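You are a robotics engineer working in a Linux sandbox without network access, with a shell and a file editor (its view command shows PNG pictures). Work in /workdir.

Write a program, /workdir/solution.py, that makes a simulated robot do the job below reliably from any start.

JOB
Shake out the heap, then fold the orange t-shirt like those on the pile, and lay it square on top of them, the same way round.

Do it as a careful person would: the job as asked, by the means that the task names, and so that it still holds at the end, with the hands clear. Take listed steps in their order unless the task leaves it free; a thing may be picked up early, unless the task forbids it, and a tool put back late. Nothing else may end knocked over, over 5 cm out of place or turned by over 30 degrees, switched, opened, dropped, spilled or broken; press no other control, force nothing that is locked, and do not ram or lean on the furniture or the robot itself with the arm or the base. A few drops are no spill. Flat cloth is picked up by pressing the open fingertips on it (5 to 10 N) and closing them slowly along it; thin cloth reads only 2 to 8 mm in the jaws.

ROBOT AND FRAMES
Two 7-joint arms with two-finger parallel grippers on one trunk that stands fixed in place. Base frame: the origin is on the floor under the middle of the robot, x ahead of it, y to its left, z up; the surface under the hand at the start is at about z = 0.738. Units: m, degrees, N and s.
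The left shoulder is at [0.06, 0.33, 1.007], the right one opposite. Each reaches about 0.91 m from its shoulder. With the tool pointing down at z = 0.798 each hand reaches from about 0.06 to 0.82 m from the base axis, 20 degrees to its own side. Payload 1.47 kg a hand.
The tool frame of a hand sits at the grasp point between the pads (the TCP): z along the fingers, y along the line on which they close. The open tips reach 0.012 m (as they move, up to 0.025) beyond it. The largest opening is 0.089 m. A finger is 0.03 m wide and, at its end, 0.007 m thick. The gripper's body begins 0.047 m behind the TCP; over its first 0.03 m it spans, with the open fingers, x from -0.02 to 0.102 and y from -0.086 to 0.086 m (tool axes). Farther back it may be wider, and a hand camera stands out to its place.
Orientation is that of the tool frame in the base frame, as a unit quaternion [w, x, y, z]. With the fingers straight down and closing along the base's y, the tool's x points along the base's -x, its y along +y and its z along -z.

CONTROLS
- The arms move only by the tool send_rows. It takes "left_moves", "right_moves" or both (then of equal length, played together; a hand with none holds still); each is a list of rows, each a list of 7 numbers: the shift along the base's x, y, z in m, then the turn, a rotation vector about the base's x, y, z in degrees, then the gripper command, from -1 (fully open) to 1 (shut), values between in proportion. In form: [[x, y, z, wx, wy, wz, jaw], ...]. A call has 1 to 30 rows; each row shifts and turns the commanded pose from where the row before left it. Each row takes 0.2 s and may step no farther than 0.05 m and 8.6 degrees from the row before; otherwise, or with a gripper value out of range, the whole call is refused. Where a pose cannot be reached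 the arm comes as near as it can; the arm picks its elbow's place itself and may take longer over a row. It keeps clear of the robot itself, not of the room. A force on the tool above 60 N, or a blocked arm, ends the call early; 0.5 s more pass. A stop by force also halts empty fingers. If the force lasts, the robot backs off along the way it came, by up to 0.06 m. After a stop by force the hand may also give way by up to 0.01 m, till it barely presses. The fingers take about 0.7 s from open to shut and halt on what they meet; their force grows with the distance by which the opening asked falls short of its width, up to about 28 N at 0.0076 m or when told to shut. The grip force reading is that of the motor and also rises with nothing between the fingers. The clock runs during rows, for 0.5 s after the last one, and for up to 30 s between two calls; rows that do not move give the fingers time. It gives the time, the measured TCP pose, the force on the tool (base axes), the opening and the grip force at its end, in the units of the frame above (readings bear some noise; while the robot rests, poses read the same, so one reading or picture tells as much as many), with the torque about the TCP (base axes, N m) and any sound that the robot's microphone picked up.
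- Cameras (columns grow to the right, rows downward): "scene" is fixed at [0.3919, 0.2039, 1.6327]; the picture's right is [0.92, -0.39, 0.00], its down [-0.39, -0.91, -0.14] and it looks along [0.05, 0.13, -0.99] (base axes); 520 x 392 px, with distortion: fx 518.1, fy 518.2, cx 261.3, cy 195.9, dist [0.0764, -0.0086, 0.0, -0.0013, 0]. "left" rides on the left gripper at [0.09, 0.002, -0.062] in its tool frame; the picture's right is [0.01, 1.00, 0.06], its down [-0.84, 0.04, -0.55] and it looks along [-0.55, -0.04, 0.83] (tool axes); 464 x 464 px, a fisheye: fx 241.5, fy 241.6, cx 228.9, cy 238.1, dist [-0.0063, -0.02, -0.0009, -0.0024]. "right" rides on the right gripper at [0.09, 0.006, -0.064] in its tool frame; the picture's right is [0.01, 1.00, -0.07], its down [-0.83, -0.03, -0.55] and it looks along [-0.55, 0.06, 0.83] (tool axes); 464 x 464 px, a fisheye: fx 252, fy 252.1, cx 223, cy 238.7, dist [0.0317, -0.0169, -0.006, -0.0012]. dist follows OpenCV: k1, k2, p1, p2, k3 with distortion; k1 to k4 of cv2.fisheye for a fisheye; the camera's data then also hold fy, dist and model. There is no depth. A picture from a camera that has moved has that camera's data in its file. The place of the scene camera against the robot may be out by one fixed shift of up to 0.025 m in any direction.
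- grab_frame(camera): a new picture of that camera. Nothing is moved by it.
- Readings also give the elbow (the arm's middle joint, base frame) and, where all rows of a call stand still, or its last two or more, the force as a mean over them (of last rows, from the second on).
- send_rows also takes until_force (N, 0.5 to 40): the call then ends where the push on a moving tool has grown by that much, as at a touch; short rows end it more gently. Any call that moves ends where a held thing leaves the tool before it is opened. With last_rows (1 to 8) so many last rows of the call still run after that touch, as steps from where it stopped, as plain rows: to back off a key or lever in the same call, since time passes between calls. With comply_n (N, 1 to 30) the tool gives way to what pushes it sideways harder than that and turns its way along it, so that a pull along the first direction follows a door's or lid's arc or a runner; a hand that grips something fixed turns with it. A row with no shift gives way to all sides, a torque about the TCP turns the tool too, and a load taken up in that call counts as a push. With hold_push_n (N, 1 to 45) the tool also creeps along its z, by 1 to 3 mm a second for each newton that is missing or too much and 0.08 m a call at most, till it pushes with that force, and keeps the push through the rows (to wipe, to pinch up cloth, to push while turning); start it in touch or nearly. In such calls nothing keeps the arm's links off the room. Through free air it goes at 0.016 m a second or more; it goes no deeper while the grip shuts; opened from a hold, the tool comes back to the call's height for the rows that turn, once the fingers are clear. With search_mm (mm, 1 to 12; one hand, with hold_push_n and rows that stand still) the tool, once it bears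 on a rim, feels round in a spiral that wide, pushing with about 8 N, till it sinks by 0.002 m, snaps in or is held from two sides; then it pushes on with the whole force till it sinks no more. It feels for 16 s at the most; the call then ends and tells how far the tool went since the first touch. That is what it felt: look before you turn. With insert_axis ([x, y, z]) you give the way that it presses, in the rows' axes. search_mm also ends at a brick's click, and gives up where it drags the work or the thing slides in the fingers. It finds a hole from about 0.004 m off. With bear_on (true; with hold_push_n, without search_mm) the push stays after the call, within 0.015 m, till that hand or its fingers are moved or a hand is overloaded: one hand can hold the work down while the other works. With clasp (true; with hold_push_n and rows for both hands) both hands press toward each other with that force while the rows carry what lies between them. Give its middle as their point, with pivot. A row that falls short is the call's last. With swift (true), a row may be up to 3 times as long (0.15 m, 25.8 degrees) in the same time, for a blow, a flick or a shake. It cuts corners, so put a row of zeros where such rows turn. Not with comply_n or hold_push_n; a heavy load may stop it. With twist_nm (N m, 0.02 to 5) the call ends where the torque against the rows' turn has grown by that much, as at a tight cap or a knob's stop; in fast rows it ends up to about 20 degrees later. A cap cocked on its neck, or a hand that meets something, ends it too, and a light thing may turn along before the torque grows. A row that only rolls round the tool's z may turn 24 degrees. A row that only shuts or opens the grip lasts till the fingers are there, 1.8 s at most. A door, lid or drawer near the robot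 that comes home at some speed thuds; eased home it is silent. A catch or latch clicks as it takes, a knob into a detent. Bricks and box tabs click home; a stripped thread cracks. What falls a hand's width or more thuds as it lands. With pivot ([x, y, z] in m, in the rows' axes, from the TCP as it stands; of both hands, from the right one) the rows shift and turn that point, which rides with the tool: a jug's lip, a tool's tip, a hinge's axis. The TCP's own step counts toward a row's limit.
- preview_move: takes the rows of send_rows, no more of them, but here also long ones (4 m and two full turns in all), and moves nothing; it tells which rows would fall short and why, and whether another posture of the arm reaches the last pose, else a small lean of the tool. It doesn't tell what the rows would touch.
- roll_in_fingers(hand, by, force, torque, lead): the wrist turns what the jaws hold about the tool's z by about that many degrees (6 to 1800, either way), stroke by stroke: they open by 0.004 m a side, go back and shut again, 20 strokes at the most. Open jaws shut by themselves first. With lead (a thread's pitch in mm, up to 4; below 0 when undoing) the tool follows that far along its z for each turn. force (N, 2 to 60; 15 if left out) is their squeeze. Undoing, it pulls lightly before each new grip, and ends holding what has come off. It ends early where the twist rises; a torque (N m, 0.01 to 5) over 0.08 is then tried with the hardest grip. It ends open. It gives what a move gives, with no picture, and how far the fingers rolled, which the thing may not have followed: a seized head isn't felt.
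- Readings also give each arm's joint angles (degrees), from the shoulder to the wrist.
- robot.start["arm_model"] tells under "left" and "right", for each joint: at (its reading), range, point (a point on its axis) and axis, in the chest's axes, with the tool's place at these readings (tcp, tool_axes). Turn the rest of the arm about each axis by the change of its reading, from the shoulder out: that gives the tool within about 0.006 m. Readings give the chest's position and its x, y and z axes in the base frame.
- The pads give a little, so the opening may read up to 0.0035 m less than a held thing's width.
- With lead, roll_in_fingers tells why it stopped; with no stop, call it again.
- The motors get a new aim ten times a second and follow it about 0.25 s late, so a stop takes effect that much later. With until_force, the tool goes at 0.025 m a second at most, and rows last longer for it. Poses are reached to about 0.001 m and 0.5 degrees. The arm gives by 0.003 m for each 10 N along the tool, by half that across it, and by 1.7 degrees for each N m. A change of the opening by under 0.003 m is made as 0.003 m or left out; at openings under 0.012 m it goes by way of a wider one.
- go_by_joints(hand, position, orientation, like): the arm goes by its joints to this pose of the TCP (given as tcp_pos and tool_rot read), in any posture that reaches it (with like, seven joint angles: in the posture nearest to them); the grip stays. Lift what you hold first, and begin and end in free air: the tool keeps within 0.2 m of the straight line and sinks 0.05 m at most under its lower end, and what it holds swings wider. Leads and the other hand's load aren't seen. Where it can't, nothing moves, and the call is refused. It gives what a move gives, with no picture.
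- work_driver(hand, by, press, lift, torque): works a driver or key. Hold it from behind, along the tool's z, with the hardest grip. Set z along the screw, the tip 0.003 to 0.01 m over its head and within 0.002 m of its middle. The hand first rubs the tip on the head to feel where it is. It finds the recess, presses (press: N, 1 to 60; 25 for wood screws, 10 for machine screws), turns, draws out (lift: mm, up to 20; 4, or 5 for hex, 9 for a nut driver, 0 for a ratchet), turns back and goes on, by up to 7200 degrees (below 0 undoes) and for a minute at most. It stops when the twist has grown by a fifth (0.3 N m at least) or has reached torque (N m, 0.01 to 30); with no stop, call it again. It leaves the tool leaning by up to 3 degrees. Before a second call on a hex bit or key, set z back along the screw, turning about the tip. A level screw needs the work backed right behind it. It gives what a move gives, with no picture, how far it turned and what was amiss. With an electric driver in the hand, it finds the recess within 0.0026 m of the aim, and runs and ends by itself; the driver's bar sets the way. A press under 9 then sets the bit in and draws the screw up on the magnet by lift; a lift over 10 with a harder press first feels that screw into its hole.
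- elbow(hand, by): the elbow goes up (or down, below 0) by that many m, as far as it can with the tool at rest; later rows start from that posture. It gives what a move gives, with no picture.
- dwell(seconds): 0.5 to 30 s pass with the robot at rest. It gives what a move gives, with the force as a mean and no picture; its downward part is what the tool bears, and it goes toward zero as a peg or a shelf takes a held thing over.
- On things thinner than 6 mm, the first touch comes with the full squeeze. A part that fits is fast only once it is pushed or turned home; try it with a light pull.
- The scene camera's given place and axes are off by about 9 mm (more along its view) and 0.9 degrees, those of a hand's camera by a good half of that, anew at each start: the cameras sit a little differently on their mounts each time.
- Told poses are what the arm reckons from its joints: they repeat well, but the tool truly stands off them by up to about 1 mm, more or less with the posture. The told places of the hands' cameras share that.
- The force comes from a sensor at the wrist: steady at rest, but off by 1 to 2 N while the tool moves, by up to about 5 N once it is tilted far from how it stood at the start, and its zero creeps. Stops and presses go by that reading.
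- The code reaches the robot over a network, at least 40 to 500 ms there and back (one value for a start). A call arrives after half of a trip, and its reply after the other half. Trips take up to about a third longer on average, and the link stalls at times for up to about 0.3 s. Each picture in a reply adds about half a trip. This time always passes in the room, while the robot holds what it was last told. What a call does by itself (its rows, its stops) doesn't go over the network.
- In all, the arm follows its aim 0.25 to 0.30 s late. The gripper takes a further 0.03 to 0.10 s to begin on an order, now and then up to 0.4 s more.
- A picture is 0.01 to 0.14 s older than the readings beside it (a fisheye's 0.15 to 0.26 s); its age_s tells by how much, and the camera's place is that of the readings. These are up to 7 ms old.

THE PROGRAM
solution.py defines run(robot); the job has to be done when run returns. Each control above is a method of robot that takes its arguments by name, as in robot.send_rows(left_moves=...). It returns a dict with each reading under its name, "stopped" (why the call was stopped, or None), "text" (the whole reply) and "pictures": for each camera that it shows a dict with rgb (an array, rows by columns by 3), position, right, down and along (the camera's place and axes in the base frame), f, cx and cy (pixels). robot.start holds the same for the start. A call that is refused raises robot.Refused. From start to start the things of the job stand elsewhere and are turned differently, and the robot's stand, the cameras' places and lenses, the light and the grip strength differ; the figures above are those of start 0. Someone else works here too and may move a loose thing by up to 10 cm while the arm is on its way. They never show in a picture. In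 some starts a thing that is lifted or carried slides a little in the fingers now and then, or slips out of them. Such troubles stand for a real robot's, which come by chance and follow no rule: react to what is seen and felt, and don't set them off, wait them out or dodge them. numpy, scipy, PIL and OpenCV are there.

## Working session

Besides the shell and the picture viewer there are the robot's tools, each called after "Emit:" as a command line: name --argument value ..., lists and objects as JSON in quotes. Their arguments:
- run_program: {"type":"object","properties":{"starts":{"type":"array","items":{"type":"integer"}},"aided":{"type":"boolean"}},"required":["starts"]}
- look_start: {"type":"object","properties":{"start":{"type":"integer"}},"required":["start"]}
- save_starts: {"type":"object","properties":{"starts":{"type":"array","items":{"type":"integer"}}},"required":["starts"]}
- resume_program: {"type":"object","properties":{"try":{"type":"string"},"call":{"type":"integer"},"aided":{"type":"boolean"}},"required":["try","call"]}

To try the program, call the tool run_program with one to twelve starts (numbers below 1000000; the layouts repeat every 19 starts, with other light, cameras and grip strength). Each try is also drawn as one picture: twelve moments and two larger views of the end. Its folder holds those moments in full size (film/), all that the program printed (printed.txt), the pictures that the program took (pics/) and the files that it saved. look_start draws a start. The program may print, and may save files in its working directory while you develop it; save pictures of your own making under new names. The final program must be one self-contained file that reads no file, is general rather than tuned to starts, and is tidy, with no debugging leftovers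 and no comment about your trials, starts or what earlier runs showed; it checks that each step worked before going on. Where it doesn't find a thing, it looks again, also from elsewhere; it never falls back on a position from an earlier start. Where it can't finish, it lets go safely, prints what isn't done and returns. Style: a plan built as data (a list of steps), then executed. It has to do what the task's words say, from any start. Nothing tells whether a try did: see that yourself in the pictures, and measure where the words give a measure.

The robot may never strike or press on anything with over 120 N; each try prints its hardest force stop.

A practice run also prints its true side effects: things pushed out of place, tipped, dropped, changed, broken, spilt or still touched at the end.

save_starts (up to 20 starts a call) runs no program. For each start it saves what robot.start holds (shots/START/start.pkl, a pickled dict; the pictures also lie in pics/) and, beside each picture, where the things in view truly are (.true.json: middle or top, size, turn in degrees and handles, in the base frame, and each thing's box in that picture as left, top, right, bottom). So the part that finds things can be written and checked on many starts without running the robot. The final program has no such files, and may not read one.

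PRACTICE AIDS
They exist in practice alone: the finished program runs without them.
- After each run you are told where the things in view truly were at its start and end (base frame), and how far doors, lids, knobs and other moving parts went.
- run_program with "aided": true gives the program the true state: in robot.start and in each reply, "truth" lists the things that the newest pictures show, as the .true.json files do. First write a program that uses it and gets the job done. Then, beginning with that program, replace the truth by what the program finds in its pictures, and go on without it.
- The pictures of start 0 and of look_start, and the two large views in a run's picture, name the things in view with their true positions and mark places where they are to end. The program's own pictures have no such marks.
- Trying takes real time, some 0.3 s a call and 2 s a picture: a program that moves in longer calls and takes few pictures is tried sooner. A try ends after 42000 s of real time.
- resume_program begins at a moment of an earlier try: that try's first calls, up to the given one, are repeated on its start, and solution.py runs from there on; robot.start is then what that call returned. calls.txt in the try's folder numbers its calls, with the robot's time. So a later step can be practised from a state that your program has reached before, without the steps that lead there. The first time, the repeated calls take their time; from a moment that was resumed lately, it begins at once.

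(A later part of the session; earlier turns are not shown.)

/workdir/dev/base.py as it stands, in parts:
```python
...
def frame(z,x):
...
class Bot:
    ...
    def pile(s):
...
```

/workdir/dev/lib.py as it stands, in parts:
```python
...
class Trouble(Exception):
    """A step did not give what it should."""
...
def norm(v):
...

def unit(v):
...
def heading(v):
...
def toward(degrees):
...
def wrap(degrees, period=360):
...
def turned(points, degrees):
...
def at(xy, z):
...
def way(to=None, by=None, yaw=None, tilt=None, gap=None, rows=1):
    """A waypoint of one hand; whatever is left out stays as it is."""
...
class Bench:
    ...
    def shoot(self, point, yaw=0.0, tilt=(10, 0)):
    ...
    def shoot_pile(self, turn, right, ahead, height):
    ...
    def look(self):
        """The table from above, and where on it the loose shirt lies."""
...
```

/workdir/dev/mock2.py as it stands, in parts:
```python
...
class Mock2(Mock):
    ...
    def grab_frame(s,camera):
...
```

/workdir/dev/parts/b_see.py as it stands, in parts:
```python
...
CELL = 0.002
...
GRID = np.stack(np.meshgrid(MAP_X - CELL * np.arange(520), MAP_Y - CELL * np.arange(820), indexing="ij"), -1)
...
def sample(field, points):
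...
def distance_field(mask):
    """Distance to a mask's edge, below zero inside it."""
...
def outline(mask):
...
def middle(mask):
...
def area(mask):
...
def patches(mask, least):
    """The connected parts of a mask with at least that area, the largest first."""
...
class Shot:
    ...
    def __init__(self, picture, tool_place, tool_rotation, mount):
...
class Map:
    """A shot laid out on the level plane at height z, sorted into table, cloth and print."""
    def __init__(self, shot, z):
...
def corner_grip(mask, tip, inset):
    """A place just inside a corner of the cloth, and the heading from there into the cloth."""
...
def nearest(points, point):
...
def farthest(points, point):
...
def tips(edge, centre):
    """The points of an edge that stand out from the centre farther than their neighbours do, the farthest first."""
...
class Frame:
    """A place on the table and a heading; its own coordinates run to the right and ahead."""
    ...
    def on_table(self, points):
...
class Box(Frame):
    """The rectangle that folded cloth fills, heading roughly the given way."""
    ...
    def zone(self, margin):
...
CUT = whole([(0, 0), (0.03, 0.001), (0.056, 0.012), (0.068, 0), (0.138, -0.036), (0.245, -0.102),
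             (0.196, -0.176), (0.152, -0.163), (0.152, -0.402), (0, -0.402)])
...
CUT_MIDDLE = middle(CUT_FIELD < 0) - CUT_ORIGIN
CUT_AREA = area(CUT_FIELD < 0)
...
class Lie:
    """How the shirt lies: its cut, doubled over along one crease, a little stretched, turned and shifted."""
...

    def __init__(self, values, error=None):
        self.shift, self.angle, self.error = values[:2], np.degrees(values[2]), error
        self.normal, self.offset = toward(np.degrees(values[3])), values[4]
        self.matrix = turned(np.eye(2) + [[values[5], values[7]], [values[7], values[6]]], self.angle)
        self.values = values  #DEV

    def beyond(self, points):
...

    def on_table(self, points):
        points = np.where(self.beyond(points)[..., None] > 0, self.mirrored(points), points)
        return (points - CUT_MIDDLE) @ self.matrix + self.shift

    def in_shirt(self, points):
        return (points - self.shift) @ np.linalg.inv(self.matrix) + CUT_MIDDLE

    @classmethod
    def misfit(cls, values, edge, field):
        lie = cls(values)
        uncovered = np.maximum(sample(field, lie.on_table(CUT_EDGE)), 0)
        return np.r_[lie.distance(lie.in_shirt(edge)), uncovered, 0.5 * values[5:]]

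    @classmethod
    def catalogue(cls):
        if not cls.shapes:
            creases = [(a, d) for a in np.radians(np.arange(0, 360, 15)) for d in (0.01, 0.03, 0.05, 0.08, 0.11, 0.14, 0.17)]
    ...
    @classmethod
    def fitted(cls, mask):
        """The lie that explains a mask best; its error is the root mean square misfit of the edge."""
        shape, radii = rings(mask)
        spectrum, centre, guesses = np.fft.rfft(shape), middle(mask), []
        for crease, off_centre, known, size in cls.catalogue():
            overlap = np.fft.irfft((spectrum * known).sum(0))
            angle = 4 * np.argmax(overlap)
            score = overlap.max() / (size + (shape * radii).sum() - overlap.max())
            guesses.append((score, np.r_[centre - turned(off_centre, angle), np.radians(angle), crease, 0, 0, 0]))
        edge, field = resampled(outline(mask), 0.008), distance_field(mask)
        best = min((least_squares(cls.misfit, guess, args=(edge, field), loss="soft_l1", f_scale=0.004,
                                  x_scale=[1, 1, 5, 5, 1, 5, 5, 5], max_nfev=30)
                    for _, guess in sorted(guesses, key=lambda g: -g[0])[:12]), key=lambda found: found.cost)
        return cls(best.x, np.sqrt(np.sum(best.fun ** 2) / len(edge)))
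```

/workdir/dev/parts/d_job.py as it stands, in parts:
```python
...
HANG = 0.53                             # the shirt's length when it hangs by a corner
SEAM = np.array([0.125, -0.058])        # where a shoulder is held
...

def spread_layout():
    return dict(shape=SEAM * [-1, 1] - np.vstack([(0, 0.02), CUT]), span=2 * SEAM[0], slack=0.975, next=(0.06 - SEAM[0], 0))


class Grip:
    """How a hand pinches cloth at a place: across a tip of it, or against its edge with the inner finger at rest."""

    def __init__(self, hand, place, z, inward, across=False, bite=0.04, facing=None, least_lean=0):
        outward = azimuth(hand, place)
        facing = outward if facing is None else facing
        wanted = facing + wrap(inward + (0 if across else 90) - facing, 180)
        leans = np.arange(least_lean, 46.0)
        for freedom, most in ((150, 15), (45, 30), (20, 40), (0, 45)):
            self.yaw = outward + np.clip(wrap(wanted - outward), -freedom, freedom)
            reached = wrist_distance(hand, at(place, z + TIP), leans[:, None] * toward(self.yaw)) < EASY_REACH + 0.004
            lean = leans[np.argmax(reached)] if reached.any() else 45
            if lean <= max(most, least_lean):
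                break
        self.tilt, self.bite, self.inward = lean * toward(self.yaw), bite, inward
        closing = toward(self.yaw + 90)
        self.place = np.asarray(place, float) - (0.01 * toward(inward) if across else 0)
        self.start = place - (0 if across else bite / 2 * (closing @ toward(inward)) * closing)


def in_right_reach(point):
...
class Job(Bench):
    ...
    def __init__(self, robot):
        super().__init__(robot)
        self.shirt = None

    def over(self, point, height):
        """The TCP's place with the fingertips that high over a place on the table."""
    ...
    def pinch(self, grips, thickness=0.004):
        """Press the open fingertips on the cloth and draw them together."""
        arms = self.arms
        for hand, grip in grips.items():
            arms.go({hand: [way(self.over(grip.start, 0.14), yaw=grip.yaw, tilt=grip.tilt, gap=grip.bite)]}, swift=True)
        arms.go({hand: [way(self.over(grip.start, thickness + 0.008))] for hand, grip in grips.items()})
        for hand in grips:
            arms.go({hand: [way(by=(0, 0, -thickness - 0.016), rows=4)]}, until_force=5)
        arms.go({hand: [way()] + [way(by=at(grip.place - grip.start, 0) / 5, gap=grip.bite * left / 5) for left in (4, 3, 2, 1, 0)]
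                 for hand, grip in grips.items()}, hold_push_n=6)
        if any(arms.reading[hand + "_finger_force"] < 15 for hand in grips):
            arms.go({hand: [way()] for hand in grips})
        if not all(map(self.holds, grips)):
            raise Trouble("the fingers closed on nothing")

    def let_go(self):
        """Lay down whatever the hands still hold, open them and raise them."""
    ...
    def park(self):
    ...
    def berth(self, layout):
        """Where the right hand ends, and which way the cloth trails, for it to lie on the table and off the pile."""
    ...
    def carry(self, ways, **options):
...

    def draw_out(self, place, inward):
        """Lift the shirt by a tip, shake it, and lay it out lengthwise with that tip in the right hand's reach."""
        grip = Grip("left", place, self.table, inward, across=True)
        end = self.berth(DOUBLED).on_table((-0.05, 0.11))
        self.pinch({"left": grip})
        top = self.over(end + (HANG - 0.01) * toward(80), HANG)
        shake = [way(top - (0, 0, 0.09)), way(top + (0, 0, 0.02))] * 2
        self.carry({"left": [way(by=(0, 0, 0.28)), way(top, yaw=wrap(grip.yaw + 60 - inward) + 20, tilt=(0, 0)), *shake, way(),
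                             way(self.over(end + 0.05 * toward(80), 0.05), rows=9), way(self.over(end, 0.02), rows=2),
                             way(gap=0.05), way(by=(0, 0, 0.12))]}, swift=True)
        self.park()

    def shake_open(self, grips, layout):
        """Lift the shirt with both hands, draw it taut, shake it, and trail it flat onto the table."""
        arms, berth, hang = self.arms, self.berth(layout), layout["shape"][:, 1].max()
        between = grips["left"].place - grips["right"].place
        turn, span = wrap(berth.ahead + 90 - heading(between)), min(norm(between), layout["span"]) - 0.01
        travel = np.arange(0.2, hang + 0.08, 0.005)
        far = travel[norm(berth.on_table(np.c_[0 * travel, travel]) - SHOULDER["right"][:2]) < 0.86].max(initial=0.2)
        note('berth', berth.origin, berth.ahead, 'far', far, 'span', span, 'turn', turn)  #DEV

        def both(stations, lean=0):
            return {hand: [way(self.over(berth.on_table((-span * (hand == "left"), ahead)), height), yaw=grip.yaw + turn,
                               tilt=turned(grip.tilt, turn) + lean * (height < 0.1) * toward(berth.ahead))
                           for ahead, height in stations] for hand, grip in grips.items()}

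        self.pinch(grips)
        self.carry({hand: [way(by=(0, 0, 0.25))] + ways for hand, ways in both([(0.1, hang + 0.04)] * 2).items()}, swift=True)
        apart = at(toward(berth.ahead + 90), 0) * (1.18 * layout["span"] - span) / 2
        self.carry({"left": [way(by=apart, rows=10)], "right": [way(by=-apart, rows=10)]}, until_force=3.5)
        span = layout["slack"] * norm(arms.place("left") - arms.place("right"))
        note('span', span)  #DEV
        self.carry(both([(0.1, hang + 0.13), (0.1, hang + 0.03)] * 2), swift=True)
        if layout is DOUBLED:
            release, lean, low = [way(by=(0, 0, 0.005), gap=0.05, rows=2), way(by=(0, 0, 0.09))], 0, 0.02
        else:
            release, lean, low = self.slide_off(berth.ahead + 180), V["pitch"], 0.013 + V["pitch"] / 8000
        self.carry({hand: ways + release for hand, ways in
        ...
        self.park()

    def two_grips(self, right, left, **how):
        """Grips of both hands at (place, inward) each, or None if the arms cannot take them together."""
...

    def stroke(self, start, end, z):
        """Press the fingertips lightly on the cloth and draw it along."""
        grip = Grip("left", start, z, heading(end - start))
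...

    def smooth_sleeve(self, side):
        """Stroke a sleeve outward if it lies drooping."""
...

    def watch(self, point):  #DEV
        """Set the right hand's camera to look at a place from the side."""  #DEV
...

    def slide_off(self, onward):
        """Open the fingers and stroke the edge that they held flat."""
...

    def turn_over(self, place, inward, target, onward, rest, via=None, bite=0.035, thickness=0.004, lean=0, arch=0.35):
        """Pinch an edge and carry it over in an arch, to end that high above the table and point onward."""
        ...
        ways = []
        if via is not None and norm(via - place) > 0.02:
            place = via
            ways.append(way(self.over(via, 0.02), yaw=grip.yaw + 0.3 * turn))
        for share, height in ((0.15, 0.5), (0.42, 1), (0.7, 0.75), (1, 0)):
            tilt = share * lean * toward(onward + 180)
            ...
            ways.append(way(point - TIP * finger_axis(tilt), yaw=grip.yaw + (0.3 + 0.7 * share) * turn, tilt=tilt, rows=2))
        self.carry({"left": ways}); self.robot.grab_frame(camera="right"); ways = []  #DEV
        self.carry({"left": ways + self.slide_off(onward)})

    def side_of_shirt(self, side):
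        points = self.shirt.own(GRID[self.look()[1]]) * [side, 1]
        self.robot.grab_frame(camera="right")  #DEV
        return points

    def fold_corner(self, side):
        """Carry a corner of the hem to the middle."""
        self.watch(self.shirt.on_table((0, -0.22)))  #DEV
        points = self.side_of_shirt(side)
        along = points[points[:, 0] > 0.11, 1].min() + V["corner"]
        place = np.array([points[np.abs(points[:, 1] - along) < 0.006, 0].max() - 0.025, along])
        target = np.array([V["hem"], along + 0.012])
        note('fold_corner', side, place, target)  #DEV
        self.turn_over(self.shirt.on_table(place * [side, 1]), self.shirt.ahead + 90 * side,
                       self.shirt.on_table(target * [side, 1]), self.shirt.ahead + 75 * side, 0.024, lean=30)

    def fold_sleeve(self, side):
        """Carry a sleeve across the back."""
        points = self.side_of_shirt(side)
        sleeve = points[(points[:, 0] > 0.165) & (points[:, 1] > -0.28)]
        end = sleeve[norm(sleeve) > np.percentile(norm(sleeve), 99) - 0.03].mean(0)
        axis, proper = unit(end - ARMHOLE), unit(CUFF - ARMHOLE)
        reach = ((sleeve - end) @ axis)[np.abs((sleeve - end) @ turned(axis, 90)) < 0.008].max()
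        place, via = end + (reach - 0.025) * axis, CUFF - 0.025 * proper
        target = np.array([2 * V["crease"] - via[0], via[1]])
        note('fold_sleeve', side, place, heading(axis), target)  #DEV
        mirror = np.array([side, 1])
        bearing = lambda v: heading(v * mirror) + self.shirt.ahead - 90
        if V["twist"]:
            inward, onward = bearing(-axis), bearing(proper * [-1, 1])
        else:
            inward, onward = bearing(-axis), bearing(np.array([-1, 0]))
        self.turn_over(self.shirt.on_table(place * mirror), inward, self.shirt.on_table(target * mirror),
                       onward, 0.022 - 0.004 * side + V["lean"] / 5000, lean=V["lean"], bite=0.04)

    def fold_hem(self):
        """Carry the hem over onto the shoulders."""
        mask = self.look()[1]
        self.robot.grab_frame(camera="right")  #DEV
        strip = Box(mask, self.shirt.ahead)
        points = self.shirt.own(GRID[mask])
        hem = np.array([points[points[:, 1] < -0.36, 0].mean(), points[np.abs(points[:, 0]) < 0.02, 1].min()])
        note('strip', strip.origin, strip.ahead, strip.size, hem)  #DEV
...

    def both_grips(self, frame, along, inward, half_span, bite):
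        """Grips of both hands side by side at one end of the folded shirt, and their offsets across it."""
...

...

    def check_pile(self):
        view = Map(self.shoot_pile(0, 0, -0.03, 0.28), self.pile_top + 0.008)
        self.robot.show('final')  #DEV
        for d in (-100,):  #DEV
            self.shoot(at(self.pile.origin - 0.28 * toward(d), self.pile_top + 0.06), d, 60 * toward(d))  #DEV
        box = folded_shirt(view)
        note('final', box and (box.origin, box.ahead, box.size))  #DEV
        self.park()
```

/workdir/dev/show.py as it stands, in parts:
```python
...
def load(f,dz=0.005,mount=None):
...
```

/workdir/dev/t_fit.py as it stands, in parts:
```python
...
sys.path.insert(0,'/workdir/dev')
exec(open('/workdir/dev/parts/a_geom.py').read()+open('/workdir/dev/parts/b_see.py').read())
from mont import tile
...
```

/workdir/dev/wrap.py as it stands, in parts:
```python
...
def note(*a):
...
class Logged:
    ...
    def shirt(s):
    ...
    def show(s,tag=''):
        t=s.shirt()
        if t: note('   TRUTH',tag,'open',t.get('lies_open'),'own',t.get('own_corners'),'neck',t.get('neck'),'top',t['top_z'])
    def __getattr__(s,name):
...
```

View /tmp/m.png

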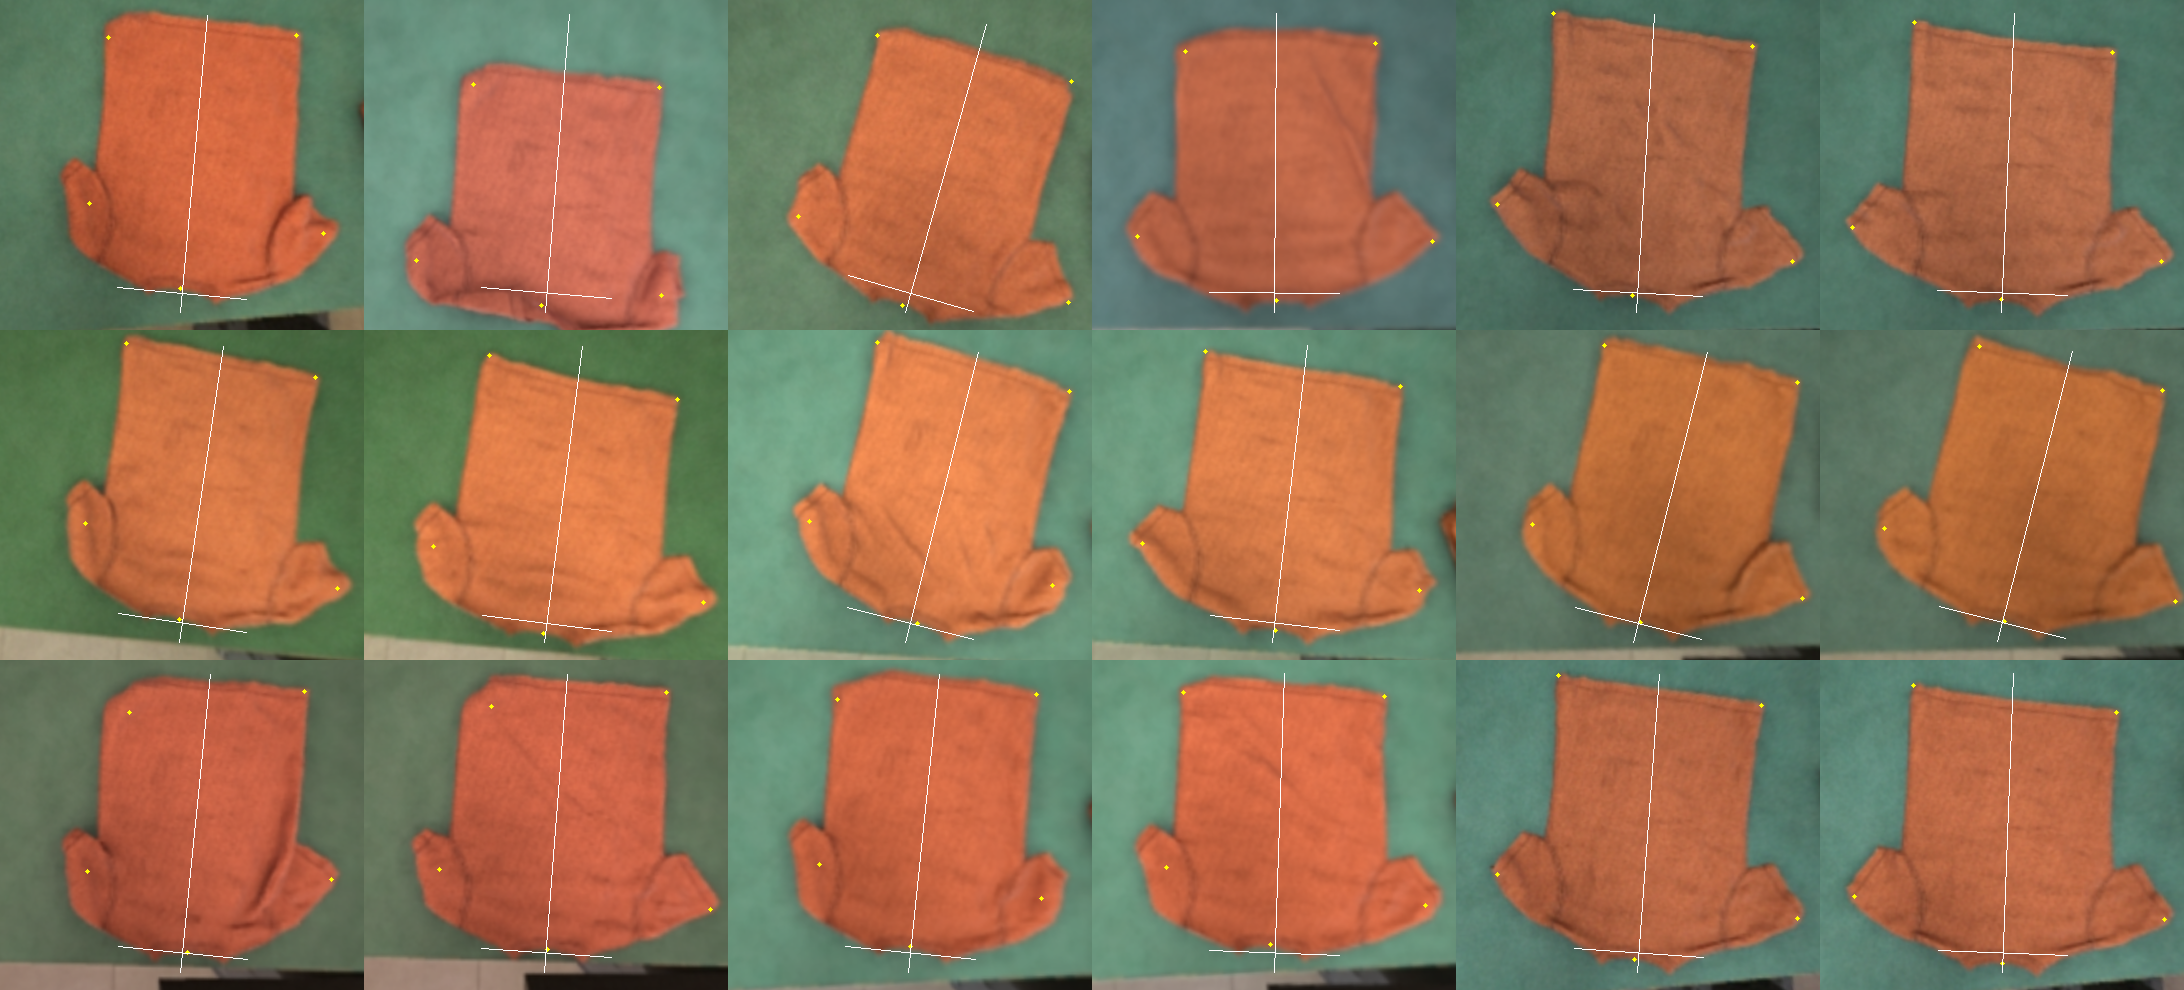

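```bash
cd /workdir && for n in 24 27 28 29 30 32 33 35; do echo $n $(grep -A12 '^ACT C' runs/010_start$n/log.txt | grep -E '^berth|^span' | head -2); done; grep -A14 '^ACT C' runs/010_start32/log.txt | cut -c1-330 | tail -9; grep -h '^pile' runs/010_start*/log.txt
```

```text
24 berth [0.31 0.25] 0.0 far 0.38 span 0.24 turn 47.3304 span 0.2754
27 berth [0.3 0.31] -10.0 far 0.41 span 0.27 turn 30.6656 span 0.3196
28 berth [0.3 0.3] -10.0 far 0.42 span 0.24 turn 36.0652 span 0.2826
29 berth [0.31 0.33] -15.0 far 0.42 span 0.24 turn 34.9462 span 0.2748
30 berth [0.28 0.35] -10.0 far 0.385 span 0.27 turn 30.345 span 0.3134
32 berth [0.29 0.27] 0.0 far 0.385 span 0.24 turn 47.4539 span 0.2796
33 berth [0.29 0.29] -5.0 far 0.4 span 0.24 turn 33.4496 span 0.2813
35 berth [0.33 0.26] -5.0 far 0.385 span 0.27 turn 37.2886 span 0.3165
[97] spread/shake_open/pinch real 17 t=187.6 stopped in row 4 (right hand): the force on the tool changed by as much as was asked; the  r:[0.33, 0.3054, 0.7636] F[0.1, -0.2, 0.8] w0.0395 q[58, 58, 15, 65, -16, 57, 28]
[98] spread/shake_open/pinch real 27 t=189.4  l:[0.5101, 0.4934, 0.7613] F[0.4, -1.8, 5.3] w0.0031 q[-57, 28, 37, 125, -29, 36, 48] r:[0.3172, 0.3189, 0.7632] F[1.1, -2.1, 5.3] w0.0031 q[60, 60, 15, 62, -16, 58, 29]
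[99] spread/shake_open/carry real 35 t=191.8  l:[0.3877, 0.5107, 1.1404] F[-0.6, 0.0, -0.2] w0.0031 q[-78, -24, 36, 106, 14, 94, 52] r:[0.3881, 0.2697, 1.138] F[-0.4, -0.3, -0.1] w0.0031 q[45, 28, 26, 61, -13, 70, -27]
[100] spread/shake_open/carry real 34 t=194.6 stopped in row 10 (left hand): the force on the tool changed by as much as was asked; the  l:[0.3903, 0.5336, 1.1429] F[-0.4, -2.9, 0.0] w0.0031 q[-78, -20, 36, 104, 12, 93, 51] r:[0.389, 0.2468, 1.1426] F[-0.5, 2.8, 0.0] w0.0031 q[44, 28, 26, 59, -12, 76, -29]
span 0.2796
[101] spread/shake_open/carry real 18 t=196.1  l:[0.3895, 0.5503, 1.1339] F[0.0, -1.7, -1.2] w0.0031 q[-79, -19, 36, 105, 11, 91, 50] r:[0.3897, 0.2693, 1.1328] F[-0.6, 1.9, -0.9] w0.0031 q[45, 30, 26, 59, -14, 72, -28]
[102] spread/shake_open/carry real 97 t=202.7  l:[0.248, 0.5507, 0.7762] F[-0.4, 0.5, -0.2] w0.028 q[-85, -12, 40, 165, 18, 24, 33] r:[0.25, 0.2692, 0.7762] F[0.0, -0.3, -0.3] w0.028 q[56, 44, 21, 88, -19, 49, -11]
[103] spread/shake_open/carry real 4 t=203.8  l:[0.248, 0.5506, 0.8662] F[-0.4, -0.1, -0.3] w0.028 q[-80, -32, 33, 160, 22, 49, 28] r:[0.2499, 0.2693, 0.8657] F[-0.5, -0.4, 0.1] w0.028 q[55, 37, 23, 85, -16, 59, -13]
[104] spread/shake_open/park real 1 t=205.7  l:[0.4204, 0.5505, 1.2803] F[-0.3, 0.8, 0.0] w0.028 q[-61, -5, 23, 71, 8, 106, -34] r:[0.3597, -0.4006, 1.0504] F[0.1, -0.1, 0.0] w0.028 q[6, -35, -14, 133, -8, 81, -5]
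pile [ 0.3972 -0.0015] 4.2 [0.1813 0.212 ] 0.7725 table 0.7393
pile [0.5835 0.0301] 39.2808 [0.1806 0.2108] 0.7719 table 0.7429
pile [ 0.4661 -0.005 ] 0.2371 [0.1798 0.2107] 0.7732 table 0.7426
pile [0.4894 0.044 ] -13.8941 [0.1794 0.2093] 0.7814 table 0.7439
pile [0.4365 0.0321] -15.7282 [0.1812 0.2114] 0.7733 table 0.7425
pile [0.3935 0.0677] 21.1775 [0.1804 0.211 ] 0.7698 table 0.7417
pile [0.4997 0.1546] -1.0774 [0.1792 0.2089] 0.783 table 0.7493
pile [0.5442 0.0165] 12.9041 [0.1814 0.2116] 0.7745 table 0.7326
pile [ 0.4313 -0.006 ] -7.1367 [0.1803 0.2109] 0.768 table 0.7349
pile [0.4232 0.0652] 21.9395 [0.181  0.2112] 0.7811 table 0.741
pile [0.4136 0.1699] -14.7095 [0.181  0.2111] 0.7788 table 0.7502
pile [0.5171 0.0334] 18.0245 [0.18   0.2101] 0.7823 table 0.7497
```

```bash
cd /workdir && python - <<'E'
f='dev/parts/d_job.py'; s=open(f).read()
def between(a,b,new):
    global s
    i=s.index(a); j=s.index(b,i) if b else len(s)
    s=s[:i]+new+s[j:]
between('SEAM = ','class Grip','''SEAM = np.array([0.14, -0.062])         # where a shoulder is held
ARMHOLE, CUFF = np.array([0.145, -0.1]), np.array([0.215, -0.135])
LENGTHWISE = toward(80)                 # the way that the shirt is drawn out on the table
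V = dict(lean=0, twist=1, corner=0.05, hem=0.005, crease=0.08, hem_inset=0.055, short=0.012, half_lean=30, half_arch=0.4, inset=0.045, span=0.05, end_lean=0)  #DEV
# What two hands lay down, from the right hand: its outline, the span of the hands, and a place the right one needs next.
DOUBLED = dict(shape=np.array([(0.02, -0.03), (-0.54, -0.03), (-0.45, 0.31), (-0.07, 0.31)]),
               span=0.52, slack=0.94, next=(-0.07, 0.12))
SPREAD = dict(shape=SEAM * [-1, 1] - np.vstack([(0, 0.02), CUT]), span=2 * SEAM[0], slack=0.975, next=(0.06 - SEAM[0], 0))


''')
s=s.replace("self.over(grip.start, 0.14)","self.over(grip.start, thickness + 0.13)")
between('    def draw_out','    def shake_open','''    def draw_out(self, place, inward, to_left=False, thickness=0.004):
        """Lift the shirt by a tip, shake it, and lay it out lengthwise with one end in the right hand's reach."""
        grip = Grip("left", place, self.table, inward, across=True)
        near = self.berth(DOUBLED).on_table((-0.05, 0.11))
        start, end = near + np.outer((-0.03, 0.49) if to_left else (0.52, 0), LENGTHWISE)
        self.pinch({"left": grip}, thickness)
        top = self.over(start, HANG)
        shake = [way(top - (0, 0, 0.09)), way(top + (0, 0, 0.02))] * 2
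        self.carry({"left": [way(by=(0, 0, 0.28)), way(top, yaw=wrap(grip.yaw + 60 - inward) + 20, tilt=(0, 0)), *shake, way(),
                             way(self.over(end + 0.1 * (start - end), 0.05), rows=9), way(self.over(end, 0.02), rows=2),
                             way(gap=0.05), way(by=(0, 0, 0.12))]}, swift=True)
        self.park()

''')
s=s.replace('''self.slide_off(berth.ahead + 180), V["pitch"], 0.013 + V["pitch"] / 8000''','''self.slide_off(berth.ahead + 180), 25, 0.016''')
between('    def spread','    def stroke','''    def free_edge(self, mask):
        """The part of the cloth's edge that lies on the table and clear of the pile."""
        edge = outline(mask)
        edge = edge[(sample(self.room, edge) > 0.005) & (sample(distance_field(self.pile.zone(0)), edge) > 0.025)]
        if not len(edge):
            raise Trouble("no edge of the shirt lies free")
        return edge

    def known_move(self, lie, mask, done, inset):
        """What brings a recognised lie nearer to flat on its front, where one certain sleeve points to the right."""
        edge, side = self.free_edge(mask), lie.face
        hem = lie.beyond(np.array([(0.15, -0.4), (-0.15, -0.4)]))
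        creased = 1 if hem[0] > hem[1] else -1
        if hem.max() > 0.1 and in_right_reach(lie.on_table(CUFF * [creased, 1])):
            side = creased      # doubled along a diagonal, it may hide its print
        seams = SEAM * [(side, 1), (-side, 1)]
        if lie.beyond(seams).max() < -0.03 and done[-1:] != ["shoulders"]:
            grips = self.two_grips(*[(seam, lie.frame().ahead + 180) for seam in lie.on_table(seams)])
            if grips:
                return "shoulders", self.shake_open, (grips, SPREAD)
        ends = lie.on_table(np.array([(0.255, -0.102), (-0.17, -0.42), (0.21, -0.075)]) * [side, 1])
        cuff, corner, upper_arm = (corner_grip(mask, nearest(edge, end), inset) for end in ends)
        if norm(nearest(edge, ends[1]) - ends[1]) > 0.06 or lie.beyond(np.array([-0.15 * side, -0.4])) > 0.1:
            return "to right", self.draw_out, upper_arm
        grips = self.two_grips(cuff, corner, across=True)
        if grips and done[-2:] != ["corners"] * 2:
            return "corners", self.shake_open, (grips, DOUBLED)
        return "to left", self.draw_out, (*corner, True)

    def blind_move(self, mask, done, inset):
        """What opens a lie that is not recognised: the end that hangs lowest is always a corner."""
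        edge = self.free_edge(mask)
        if not done:
            return "to right", self.draw_out, corner_grip(mask, farthest(edge, middle(mask)), inset)
        if done[-1] not in ("to left", "to right"):
            free = tips(edge, middle(mask) - (0.1, 0))
            choice = (0, 0, 1, 0, 2)[self.puzzles % 5] % len(free)
            self.puzzles += 1
            tip = corner_grip(mask, free[np.argsort(-free[:, 0])][choice], inset)
            return ("to right", self.draw_out, tip) if choice else ("to left", self.draw_out, (*tip, True))
        right = edge[np.argmin(edge @ LENGTHWISE)]
        left = farthest(edge, right)
        right = farthest(edge, left)
        note('length', norm(left - right))  #DEV
        grips = self.two_grips(corner_grip(mask, right, inset), corner_grip(mask, left, inset), across=True)
        if grips and norm(left - right) > 0.45:
            return "corners", self.shake_open, (grips, DOUBLED)
        tip = right if done[-1] == "to left" else left
        if done[-3:] == ["to right"] * 3 and len(done) % 2:
            tip = edge[np.argmax(np.abs((edge - middle(mask)) @ turned(left - right, 90)))]
        return "to right", self.draw_out, corner_grip(mask, tip, inset)

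    def spread(self):
        """Shake the shirt out until it lies flat on its front with the collar toward the robot."""
        done = []
        for _ in range(20):
            view, mask = self.look()
            self.robot.show('look')  #DEV
            lie, inset = Lie.seen(view, mask), 0.018 + 0.01 * (done.count("lost") % 3)
            note('STATE area', area(mask) / CUT_AREA, 'fit', lie and (lie.error, lie.values, lie.face), bool(lie))  #DEV
            if lie and lie.face < 0 and area(mask) > 0.945 * CUT_AREA and lie.error < 0.008 and abs(wrap(lie.angle - 85)) < 25:
                self.shirt = lie.frame()
                return
            name, move, details = self.known_move(lie, mask, done, inset) if lie else self.blind_move(mask, done, inset)
            note('ACT', dict(shoulders='C', corners='B').get(name, name[3].upper()) + 'k' * bool(lie))  #DEV
            try:
                move(*details)
                done.append(name)
            except Trouble:
                note('TROUBLE', sys.exc_info()[1])  #DEV
                self.let_go()
                done.append("lost")
        raise Trouble("the shirt would not lie flat")

''')
between('    def smooth_sleeve','    def watch','''    def side_of_shirt(self, side):
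        """Look at the shirt: its points, with the given side counted to the right."""
        points = self.shirt.own(GRID[self.look()[1]]) * [side, 1]
        return points

    def smooth_sleeve(self, side):
        """Stroke a sleeve outward if it lies drooping."""
        corner = np.array([0.24, -0.09])
        rim = nearest(self.side_of_shirt(side), corner)
        note('smooth_sleeve', side, rim)  #DEV
        if norm(rim - corner) > 0.028:
            start = rim + 0.016 * unit(rim - corner) - (0, 0.008)
            self.stroke(*self.shirt.on_table(np.array([start, corner - (0.008, 0.004)]) * [side, 1]), self.table)
        view, mask = self.look()
        lie = Lie.seen(view, mask)
        if not lie or area(mask) < 0.93 * CUT_AREA:
            raise Trouble("the shirt does not lie flat")
        self.shirt = lie.frame()

''')
between('''        self.carry({"left": ways}); self''','    def both_grips','''        self.carry({"left": ways})
        self.robot.grab_frame(camera="right")  #DEV
        self.carry({"left": self.slide_off(onward)})

    def fold_corner(self, side):
        """Carry a corner of the hem to just beyond the middle."""
        self.watch(self.shirt.on_table((0, -0.22)))  #DEV
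        points = self.side_of_shirt(side)
        corner = points[(points[:, 0] > 0.11) & (points[:, 1] < -0.3)]
        if corner[:, 0].max(initial=0) < 0.135:
            raise Trouble("the hem's corner does not lie open")
        along = corner[:, 1].min() + V["corner"]
        place = np.array([points[np.abs(points[:, 1] - along) < 0.006, 0].max() - 0.025, along])
        target = np.array([V["hem"], along + 0.004])
        note('fold_corner', side, place, target)  #DEV
        self.turn_over(self.shirt.on_table(place * [side, 1]), self.shirt.ahead + 90 * side,
                       self.shirt.on_table(target * [side, 1]), self.shirt.ahead + 80 * side, 0.024, lean=30)
        points = self.side_of_shirt(side)
        note('CHECK corner', points[points[:, 1] < along, 0].max(initial=0))  #DEV
        if points[points[:, 1] < along, 0].max(initial=0) > 0.11:
            raise Trouble("the hem's corner did not stay folded in")

    def fold_sleeve(self, side):
        """Carry a sleeve across the back."""
        points, mirror = self.side_of_shirt(side), np.array([side, 1])
        sleeve = points[(points[:, 0] > 0.165) & (points[:, 1] > -0.28)]
        if len(sleeve) * CELL ** 2 < 0.001:
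            raise Trouble("the sleeve does not lie open")
        end = sleeve[norm(sleeve) > np.percentile(norm(sleeve), 99) - 0.03].mean(0)
        axis, proper = unit(end - ARMHOLE), unit(CUFF - ARMHOLE)
        reach = ((sleeve - end) @ axis)[np.abs((sleeve - end) @ turned(axis, 90)) < 0.008].max(initial=0)
        place, via = end + (reach - 0.025) * axis, CUFF - 0.025 * proper
        target = np.array([2 * V["crease"] - via[0], via[1]])
        note('fold_sleeve', side, place, heading(axis), target)  #DEV
        inward, onward = heading(np.array([-axis, proper * [-1, V["twist"]]]) * mirror) + self.shirt.ahead - 90
        self.turn_over(self.shirt.on_table(place * mirror), inward, self.shirt.on_table(target * mirror),
                       onward, 0.022 - 0.004 * side + V["lean"] / 5000, lean=V["lean"], bite=0.04)
        note('CHECK sleeve', self.side_of_shirt(side)[:, 0].max())  #DEV
        if self.side_of_shirt(side)[:, 0].max() > 0.125:
            raise Trouble("the side did not stay folded in")

    def fold_hem(self):
        """Carry the hem, with both its corners, over onto the shoulders."""
        points = self.side_of_shirt(1)
        self.robot.grab_frame(camera="right"); self.robot.show('strip')  #DEV
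        spine = points[np.abs(points[:, 0]) < 0.02, 1]
        if np.ptp(np.r_[spine, -0.2]) < 0.37:
            raise Trouble("the shirt does not lie at its full length")
        place = points[points[:, 1] < spine.min() + 0.05, 0].mean(), spine.min() + V["hem_inset"]
        target = points[points[:, 1] > spine.max() - 0.12, 0].mean(), spine.max() - V["hem_inset"] - V["short"]
        note('fold_hem', place, target)  #DEV
        self.turn_over(self.shirt.on_table(place), self.shirt.ahead, self.shirt.on_table(target), self.shirt.ahead, 0.035,
                       bite=V["hem_inset"] + 0.012, thickness=0.012, lean=V["half_lean"], arch=V["half_arch"])
        self.folded_packet()

    def folded_packet(self):
        """The folded shirt on the table, if it has about the pile's size."""
        mask = self.look()[1]
        packet = Box(mask, self.shirt.ahead, 3)
        note('CHECK packet', packet.origin, packet.ahead, packet.size, area(mask) / packet.size.prod())  #DEV
        if np.abs(packet.size - self.pile.size).max() > 0.04:
            raise Trouble("the folded shirt is not of the pile's size")
        return packet

''')
s=s.replace('''        mask = self.look()[1]
        packet = Box(mask, self.shirt.ahead, 3)
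        self.robot.grab_frame(camera="right"); self.robot.show('packet'); self.park()  #DEV
        note('packet', packet.origin, packet.ahead, packet.size)  #DEV
''','''        packet = self.folded_packet()
        self.robot.grab_frame(camera="right"); self.robot.show('packet'); self.park()  #DEV
''')
s=s.replace('''target, onward, rest, via=None, bite''','''target, onward, rest, bite''').replace('''        if via is not None and norm(via - place) > 0.02:
            place = via
            ways.append(way(self.over(via, 0.02), yaw=grip.yaw + 0.3 * turn))
''','')
s=s.replace("        self.shirt = None\n","        self.shirt, self.puzzles = None, 0\n")
between('    def check_pile',None,'''    def check_pile(self):
        view = Map(self.shoot_pile(0, 0, -0.09, 0.34), self.pile_top + 0.012)
        self.robot.show('final')  #DEV
        stack = max(patches(view.cloth, 0.01), key=lambda patch: area(patch & self.pile.zone(0)))
        own = self.pile.own(GRID[stack])
        mark = Map(view.shot, self.pile_top + 0.035).white & self.pile.zone(0.02)
        note('CHECK final', own.max(0) - self.pile.size / 2, -own.min(0) - self.pile.size / 2, area(mark) * 1e4, mark.any() and self.pile.own(middle(mark)))  #DEV
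        for d in (-100,):  #DEV
            self.shoot(at(self.pile.origin - 0.28 * toward(d), self.pile_top + 0.06), d, 60 * toward(d))  #DEV
        self.park()

    def take_off(self):
        """Take the shirt off the pile again."""
        self.draw_out(self.pile.origin, 80, thickness=self.pile_top - self.table + 0.05)
''')
open(f,'w').write(s)

f='dev/parts/b_see.py'; s=open(f).read()
s=s.replace('''    def __init__(self, values, error=None):
        self.shift, self.angle, self.error = values[:2], np.degrees(values[2]), error
''','''    def __init__(self, values):
        self.shift, self.angle = values[:2], np.degrees(values[2])
        self.error = self.face = None
''')
s=s.replace('''    @classmethod
    def misfit''','''    def frame(self):
        neck, hem = self.on_table(np.array([(0, -0.1), (0, -0.3)]))
        return Frame(neck + (neck - hem) / 2, heading(neck - hem))

    @classmethod
    def misfit''')
s=s.replace('''    def fitted(cls, mask):
        """The lie that explains a mask best; its error is the root mean square misfit of the edge."""
''','''    def seen(cls, view, mask):
        """The lie that explains a mask, or None. Its error is the misfit of the edge; its face is 1 with the print up."""
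        if area(mask) < 0.52 * CUT_AREA:
            return None
''')
s=s.replace('''        return cls(best.x, np.sqrt(np.sum(best.fun ** 2) / len(edge)))
''','''        lie = cls(best.x)
        lie.error = np.sqrt(np.sum(best.fun ** 2) / len(edge))
        lie.face = 1 if area(view.white & mask & (lie.beyond(lie.in_shirt(GRID)) < -0.035)) > 2e-5 else -1
        return lie if lie.error < 0.018 * area(mask) / CUT_AREA else None
''')
s=s.replace('''    def frame(self):
        neck, hem = self.on_table(np.array([(0, -0.1), (0, -0.3)]))
        return Frame(neck + (neck - hem) / 2, heading(neck - hem))
''','''    def frame(self):
        """At the back of the neck, heading from the hem to the collar."""
        return Frame(self.shift - CUT_MIDDLE @ self.matrix, heading(self.matrix[1]))
''')
open(f,'w').write(s)

f='dev/wrap.py'; s=open(f).read()
s=s.replace("'top',t['top_z'])","'top',t['top_z'],'size',t.get('size'))")
open(f,'w').write(s)
E
cat dev/m_mock.py dev/mock2.py; python - <<'E'
import pickle
p=pickle.load(open('/workdir/runs/010_start35/p239_check_pile_l.pkl','rb'))
for t in p['truth']: print(t)
E
```

```text
def run(robot):
    C=robot.cloth; z0=robot.z0
    robot=Logged(robot); j=robot.job=Job(robot); N=number()
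    j.find_table(); j.find_pile(); b=j.berth(spread_layout()); j.shirt=Frame(b.on_table((-SEAM[0],SEAM[1])),b.ahead+180)
    def put(stage):
        q=C.uv.copy()
        if stage>0: q[:,0]=np.where(abs(q[:,0])>0.088,np.sign(q[:,0])*0.176-q[:,0],q[:,0])
        if stage>1: q[:,1]=np.where(q[:,1]<-0.205,-0.41-q[:,1],q[:,1])
        C.p=np.c_[j.shirt.on_table(q),np.full(len(q),z0)]; C.v*=0
    V['lean']=30
    for name,stage,fs in (('sides',0,[(f,(s,)) for s in(1,-1) for f in (j.smooth_sleeve,j.fold_corner,j.fold_sleeve)]),('hem',1,[(j.fold_hem,())]),('F2',2,[(j.lay_on_pile,()),(j.check_pile,()),(j.smooth_shoulders,())])):
        V['final']=name; print(N,name,robot.n)
        for f,a in fs:
            if f!=j.check_pile: put(stage)
            try: f(*a)
            except Trouble as e: print('TROUBLE',e); j.let_go()
"""mock with a toy cloth and drawn pictures: mock2.py starts..."""
import sys,os,shutil,numpy as np,cv2,importlib.util
sys.path.insert(0,'/workdir/dev')
from mock import *
import cam, lib as L
class Cloth:
    def __init__(s,c,z0,rng):
        h=0.019; I,J=np.meshgrid(np.arange(-13,14),np.arange(0,23),indexing='ij'); uv=np.stack([I*h,-0.402+J*h],-1)
        ok=L.cut_distance(uv)<0.005; idx=-np.ones(ok.shape,int); idx[ok]=np.arange(ok.sum()); s.uv=uv[ok]; s.groups=[]; s.z0=z0
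        pad=np.pad(idx,3,constant_values=-1); sh=lambda a,b: pad[3+a:3+a+27,3+b:3+b+23]
        for a,b,k in((1,0,1),(0,1,1),(1,1,1),(1,-1,1),(2,0,.3),(0,2,.3)):
            for par in(0,1):
                m=ok&(sh(a,b)>=0)&(((I//a) if a else (J//b))%2==par); i,j=idx[m],sh(a,b)[m]; s.groups.append((i,j,h*np.hypot(a,b),k))
        t=np.concatenate([np.stack([idx,sh(1,0),sh(1,1)],-1).reshape(-1,3),np.stack([idx,sh(1,1),sh(0,1)],-1).reshape(-1,3)]); s.tri=t[(t>=0).all(1)]
        m=s.uv[s.tri].mean(1); s.white=isprint(m)
        q=s.uv-L.CUT_MIDDLE
        for k in range(7):
            n=L.toward(k*130+rng.uniform(0,50)); d=np.maximum(q@n-0.075,0); q=q-2*d[:,None]*n
        s.p=np.c_[L.turned(q,rng.uniform(0,360))+c,z0+rng.uniform(0,0.002,len(q))]; s.v=s.p*0; s.held={}; s.order=np.zeros(len(q)); s.t=0
    def step(s,a,b,T=0.2):
        if not s.held and np.abs(s.v).max()<0.01 and s.p[:,2].max()<s.z0+0.03: return
        n=int(T/0.002)
        for k in range(n):
            s.v[:,2]-=9.81*0.002; s.v*=0.994; q=s.p+0.002*s.v
            for i,j,l,st in s.groups:
                d=q[j]-q[i]; c=d*(0.5*st*(1-l/(np.sqrt((d*d).sum(1))+1e-9)))[:,None]; q[i]+=c; q[j]-=c
            for h,(i,off) in s.held.items(): q[i]=a[h]+(b[h]-a[h])*(k+1)/n+off
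            pen=np.maximum(s.z0-q[:,2],0); q[:,2]+=pen; dx=q[:,:2]-s.p[:,:2]; q[:,:2]-=dx*np.minimum(1,0.9*pen/(np.sqrt((dx*dx).sum(1))+1e-12))[:,None]
            s.v=(q-s.p)/0.002; s.p=q
        s.t+=T; s.order[s.p[:,2]>s.z0+0.01]=s.t
def isprint(m): return (np.hypot(m[...,0]/0.06,(m[...,1]+0.118)/0.03)<1)|((abs(m[...,0])<0.065)&(abs(m[...,1]+0.172)<0.011))
class Mock2(Mock):
    def __init__(s,n):
        super().__init__(n%19); s.rng=np.random.default_rng(n); s.cloth=Cloth(np.array(s.truth[0]['centre'][:2]),s.z0,s.rng)
        T=[t for f in glob.glob(f'/workdir/shots/{n%19}/pics/*.true.json') for t in json.load(open(f))['things'] if t['name'].startswith('folded')]
        t=max(T,key=lambda t:t['top_z']); c=np.array(t['corners'])[:,:2]; o=np.argsort(c@L.toward(12))
        s.pile=L.Frame(t['centre'][:2],L.heading(c[o[2:]].mean(0)-c[o[:2]].mean(0))); s.edge=s.rng.uniform(0.18,0.3); s.mount=s.rng.normal(0,1,6)*([0.003]*3+[0.005]*3)
        s.tip={h:s.tipof(h) for h in s.arm}; s.film=[]
    def tipof(s,h):
        p,R=s.arm[h].fk(s.arm[h].q)[:2]; return p+R[:,2]*0.02
    def line(s,h):
        p,R,pts,_=s.arm[h].fk(s.arm[h].q); P=np.array([[*L.SHOULDER[h][:2],0.74],L.SHOULDER[h],pts[3],pts[4],pts[5],p-R[:,2]*0.247,p-R[:,2]*0.09]); return np.concatenate([np.linspace(a,b,8) for a,b in zip(P,P[1:])])
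    def send_rows(s,left_moves=None,right_moves=None,until_force=None,**kw):
        mv={h:m for h,m in(('left',left_moves),('right',right_moves)) if m is not None}; n={len(m) for m in mv.values()}; assert len(n)==1; n=n.pop(); assert 1<=n<=30; near=9; stop=None; k=s.n
        for i in range(n):
            r=super().send_rows(**{h+'_moves':[m[i]] for h,m in mv.items()},until_force=until_force or kw.get('hold_push_n'),**kw); s.t-=0.8; s.n=k
            new={h:s.tipof(h) for h in s.arm}; C=s.cloth
            for h in mv:
                if s.w[h]>0.01: C.held.pop(h,None)
                elif h not in C.held and s.w[h]<0.002 and 'hold_push_n' in kw:
                    j=np.where(L.norm(C.p[:,:2]-new[h][:2])<0.018)[0]
                    if len(j): C.held[h]=(j[[np.argmin(L.norm(C.p[j]-new[h]))]] if len(j)<5 else j,0)
            C.step(s.tip,new); s.tip=new
            near=min(near,L.norm(s.line('left')[:,None]-s.line('right')).min())
            if until_force:
                stop=r['stopped']
                if len(C.held)==2 and L.norm(new['left']-new['right'])>0.04+L.norm(C.uv[C.held['left'][0]][:,None]-C.uv[C.held['right'][0]]).min(): stop='force'
                if stop: break
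        C.step(new,new,0.5); s.t+=0.8
        if near<0.115: print('MOCK: arms near',s.n+1,round(near,3))
        return s.reply(stop)
    def reply(s,stopped=None):
        r=super().reply(stopped)
        for h in s.arm:
            if s.w[h]<0.002 and h not in s.cloth.held: r[h+'_grip_width']=0.0
        return r
    def grab_frame(s,camera):
        s.n+=1; p0=s.start['pictures'][camera]; pic=dict(p0)
        if camera!='scene':
            R0=Rot.from_quat(np.roll(s.start[camera+'_tool_rot'],-1)).as_matrix(); p,R=s.arm[camera].fk(s.arm[camera].q)[:2]; M=R@R0.T
            pic.update(position=p+M@(p0['position']-s.start[camera+'_tcp_pos']),**{k:M@p0[k] for k in('right','down','along')})
        A=np.array([pic[k] for k in('right','down','along')]); B=Rot.from_rotvec(s.mount[3:]).as_matrix()@A
        true=dict(pic,position=pic['position']+s.mount[:3]@A,right=B[0],down=B[1],along=B[2]); H,W=p0['rgb'].shape[:2]
        d=cam.rays(true,np.stack(np.meshgrid(np.arange(W),np.arange(H)),-1)).reshape(H,W,3)
        hit=lambda z: true['position'][:2]+d[...,:2]*((z-true['position'][2])/np.minimum(d[...,2:],-1e-3))
        im=np.zeros((H,W,3),np.uint8)+np.uint8([150,140,115]); q=hit(s.z0); im[(q[...,0]>s.edge)&(q[...,0]<1.02)&(abs(q[...,1]-0.5)<0.72)]=(95,130,90)
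        q=s.pile.own(hit(s.z0+0.038)); m=(abs(q)<[0.087,0.1]).all(-1); im[m]=(215,105,50); im[m&isprint(q-[0,0.097])]=(235,225,200)
        C=s.cloth; u,v,ok=cam.project(true,C.p); px=np.round(np.c_[u,v]*16).astype(np.int32); T=C.p[C.tri]; up=np.cross(T[:,1]-T[:,0],T[:,2]-T[:,0])[:,2]>0
        for k in np.argsort(C.order[C.tri].mean(1)):
            if ok[C.tri[k]].all(): cv2.fillConvexPoly(im,px[C.tri[k]],(235,225,200) if up[k] and C.white[k] else (215,105,50) if up[k] else (195,92,45),shift=4)
        pic['rgb']=cv2.GaussianBlur(im,(0,0),0.7); s.film.append(cv2.resize(im[:320,:,::-1],None,fx=0.5,fy=0.5))
        return dict(stopped=None,text='taken',pictures={camera:pic})
if __name__=='__main__':
    from mont import tile
    for n in sys.argv[1:]:
        d=f'/tmp/runs/x_start{n}'; os.chdir('/tmp'); shutil.rmtree(d,ignore_errors=True); os.makedirs(d); os.chdir(d)
        spec=importlib.util.spec_from_file_location('sol','/workdir/solution.py'); m=importlib.util.module_from_spec(spec); spec.loader.exec_module(m)
        r=Mock2(int(n)); m.run(r); print(n,'ok',round(r.t),'mount',r.mount.round(4),'pile',r.pile.origin,round(r.pile.ahead,1),r.z0)
        cv2.imwrite('/tmp/m.png',tile(r.film[9:] or r.film,8))
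{'name': 'orange t-shirt', 'centre': [0.513, 0.049, 0.804], 'corners': [[0.412, 0.128, 0.774], [0.448, -0.032, 0.813], [0.642, -0.016, 0.79], [0.623, 0.132, 0.786]], 'top_z': 0.842, 'own_corners': [[0.624, 0.068, 0.791], [0.414, 0.126, 0.761], [0.526, 0.041, 0.79], [0.544, 0.005, 0.799]], 'lies_open': 0.27, 'neck': [0.626, 0.081, 0.801]}
{'name': 'folded orange t-shirt', 'centre': [0.523, 0.034, 0.776], 'corners': [[0.393, 0.064, 0.781], [0.436, -0.069, 0.779], [0.636, -0.027, 0.776], [0.577, 0.151, 0.765]], 'top_z': 0.789}
{'name': 'folded orange t-shirt', 'centre': [0.525, 0.042, 0.758], 'corners': [[0.398, 0.077, 0.762], [0.435, -0.057, 0.761], [0.635, -0.024, 0.762], [0.617, 0.135, 0.763]], 'top_z': 0.769}
```

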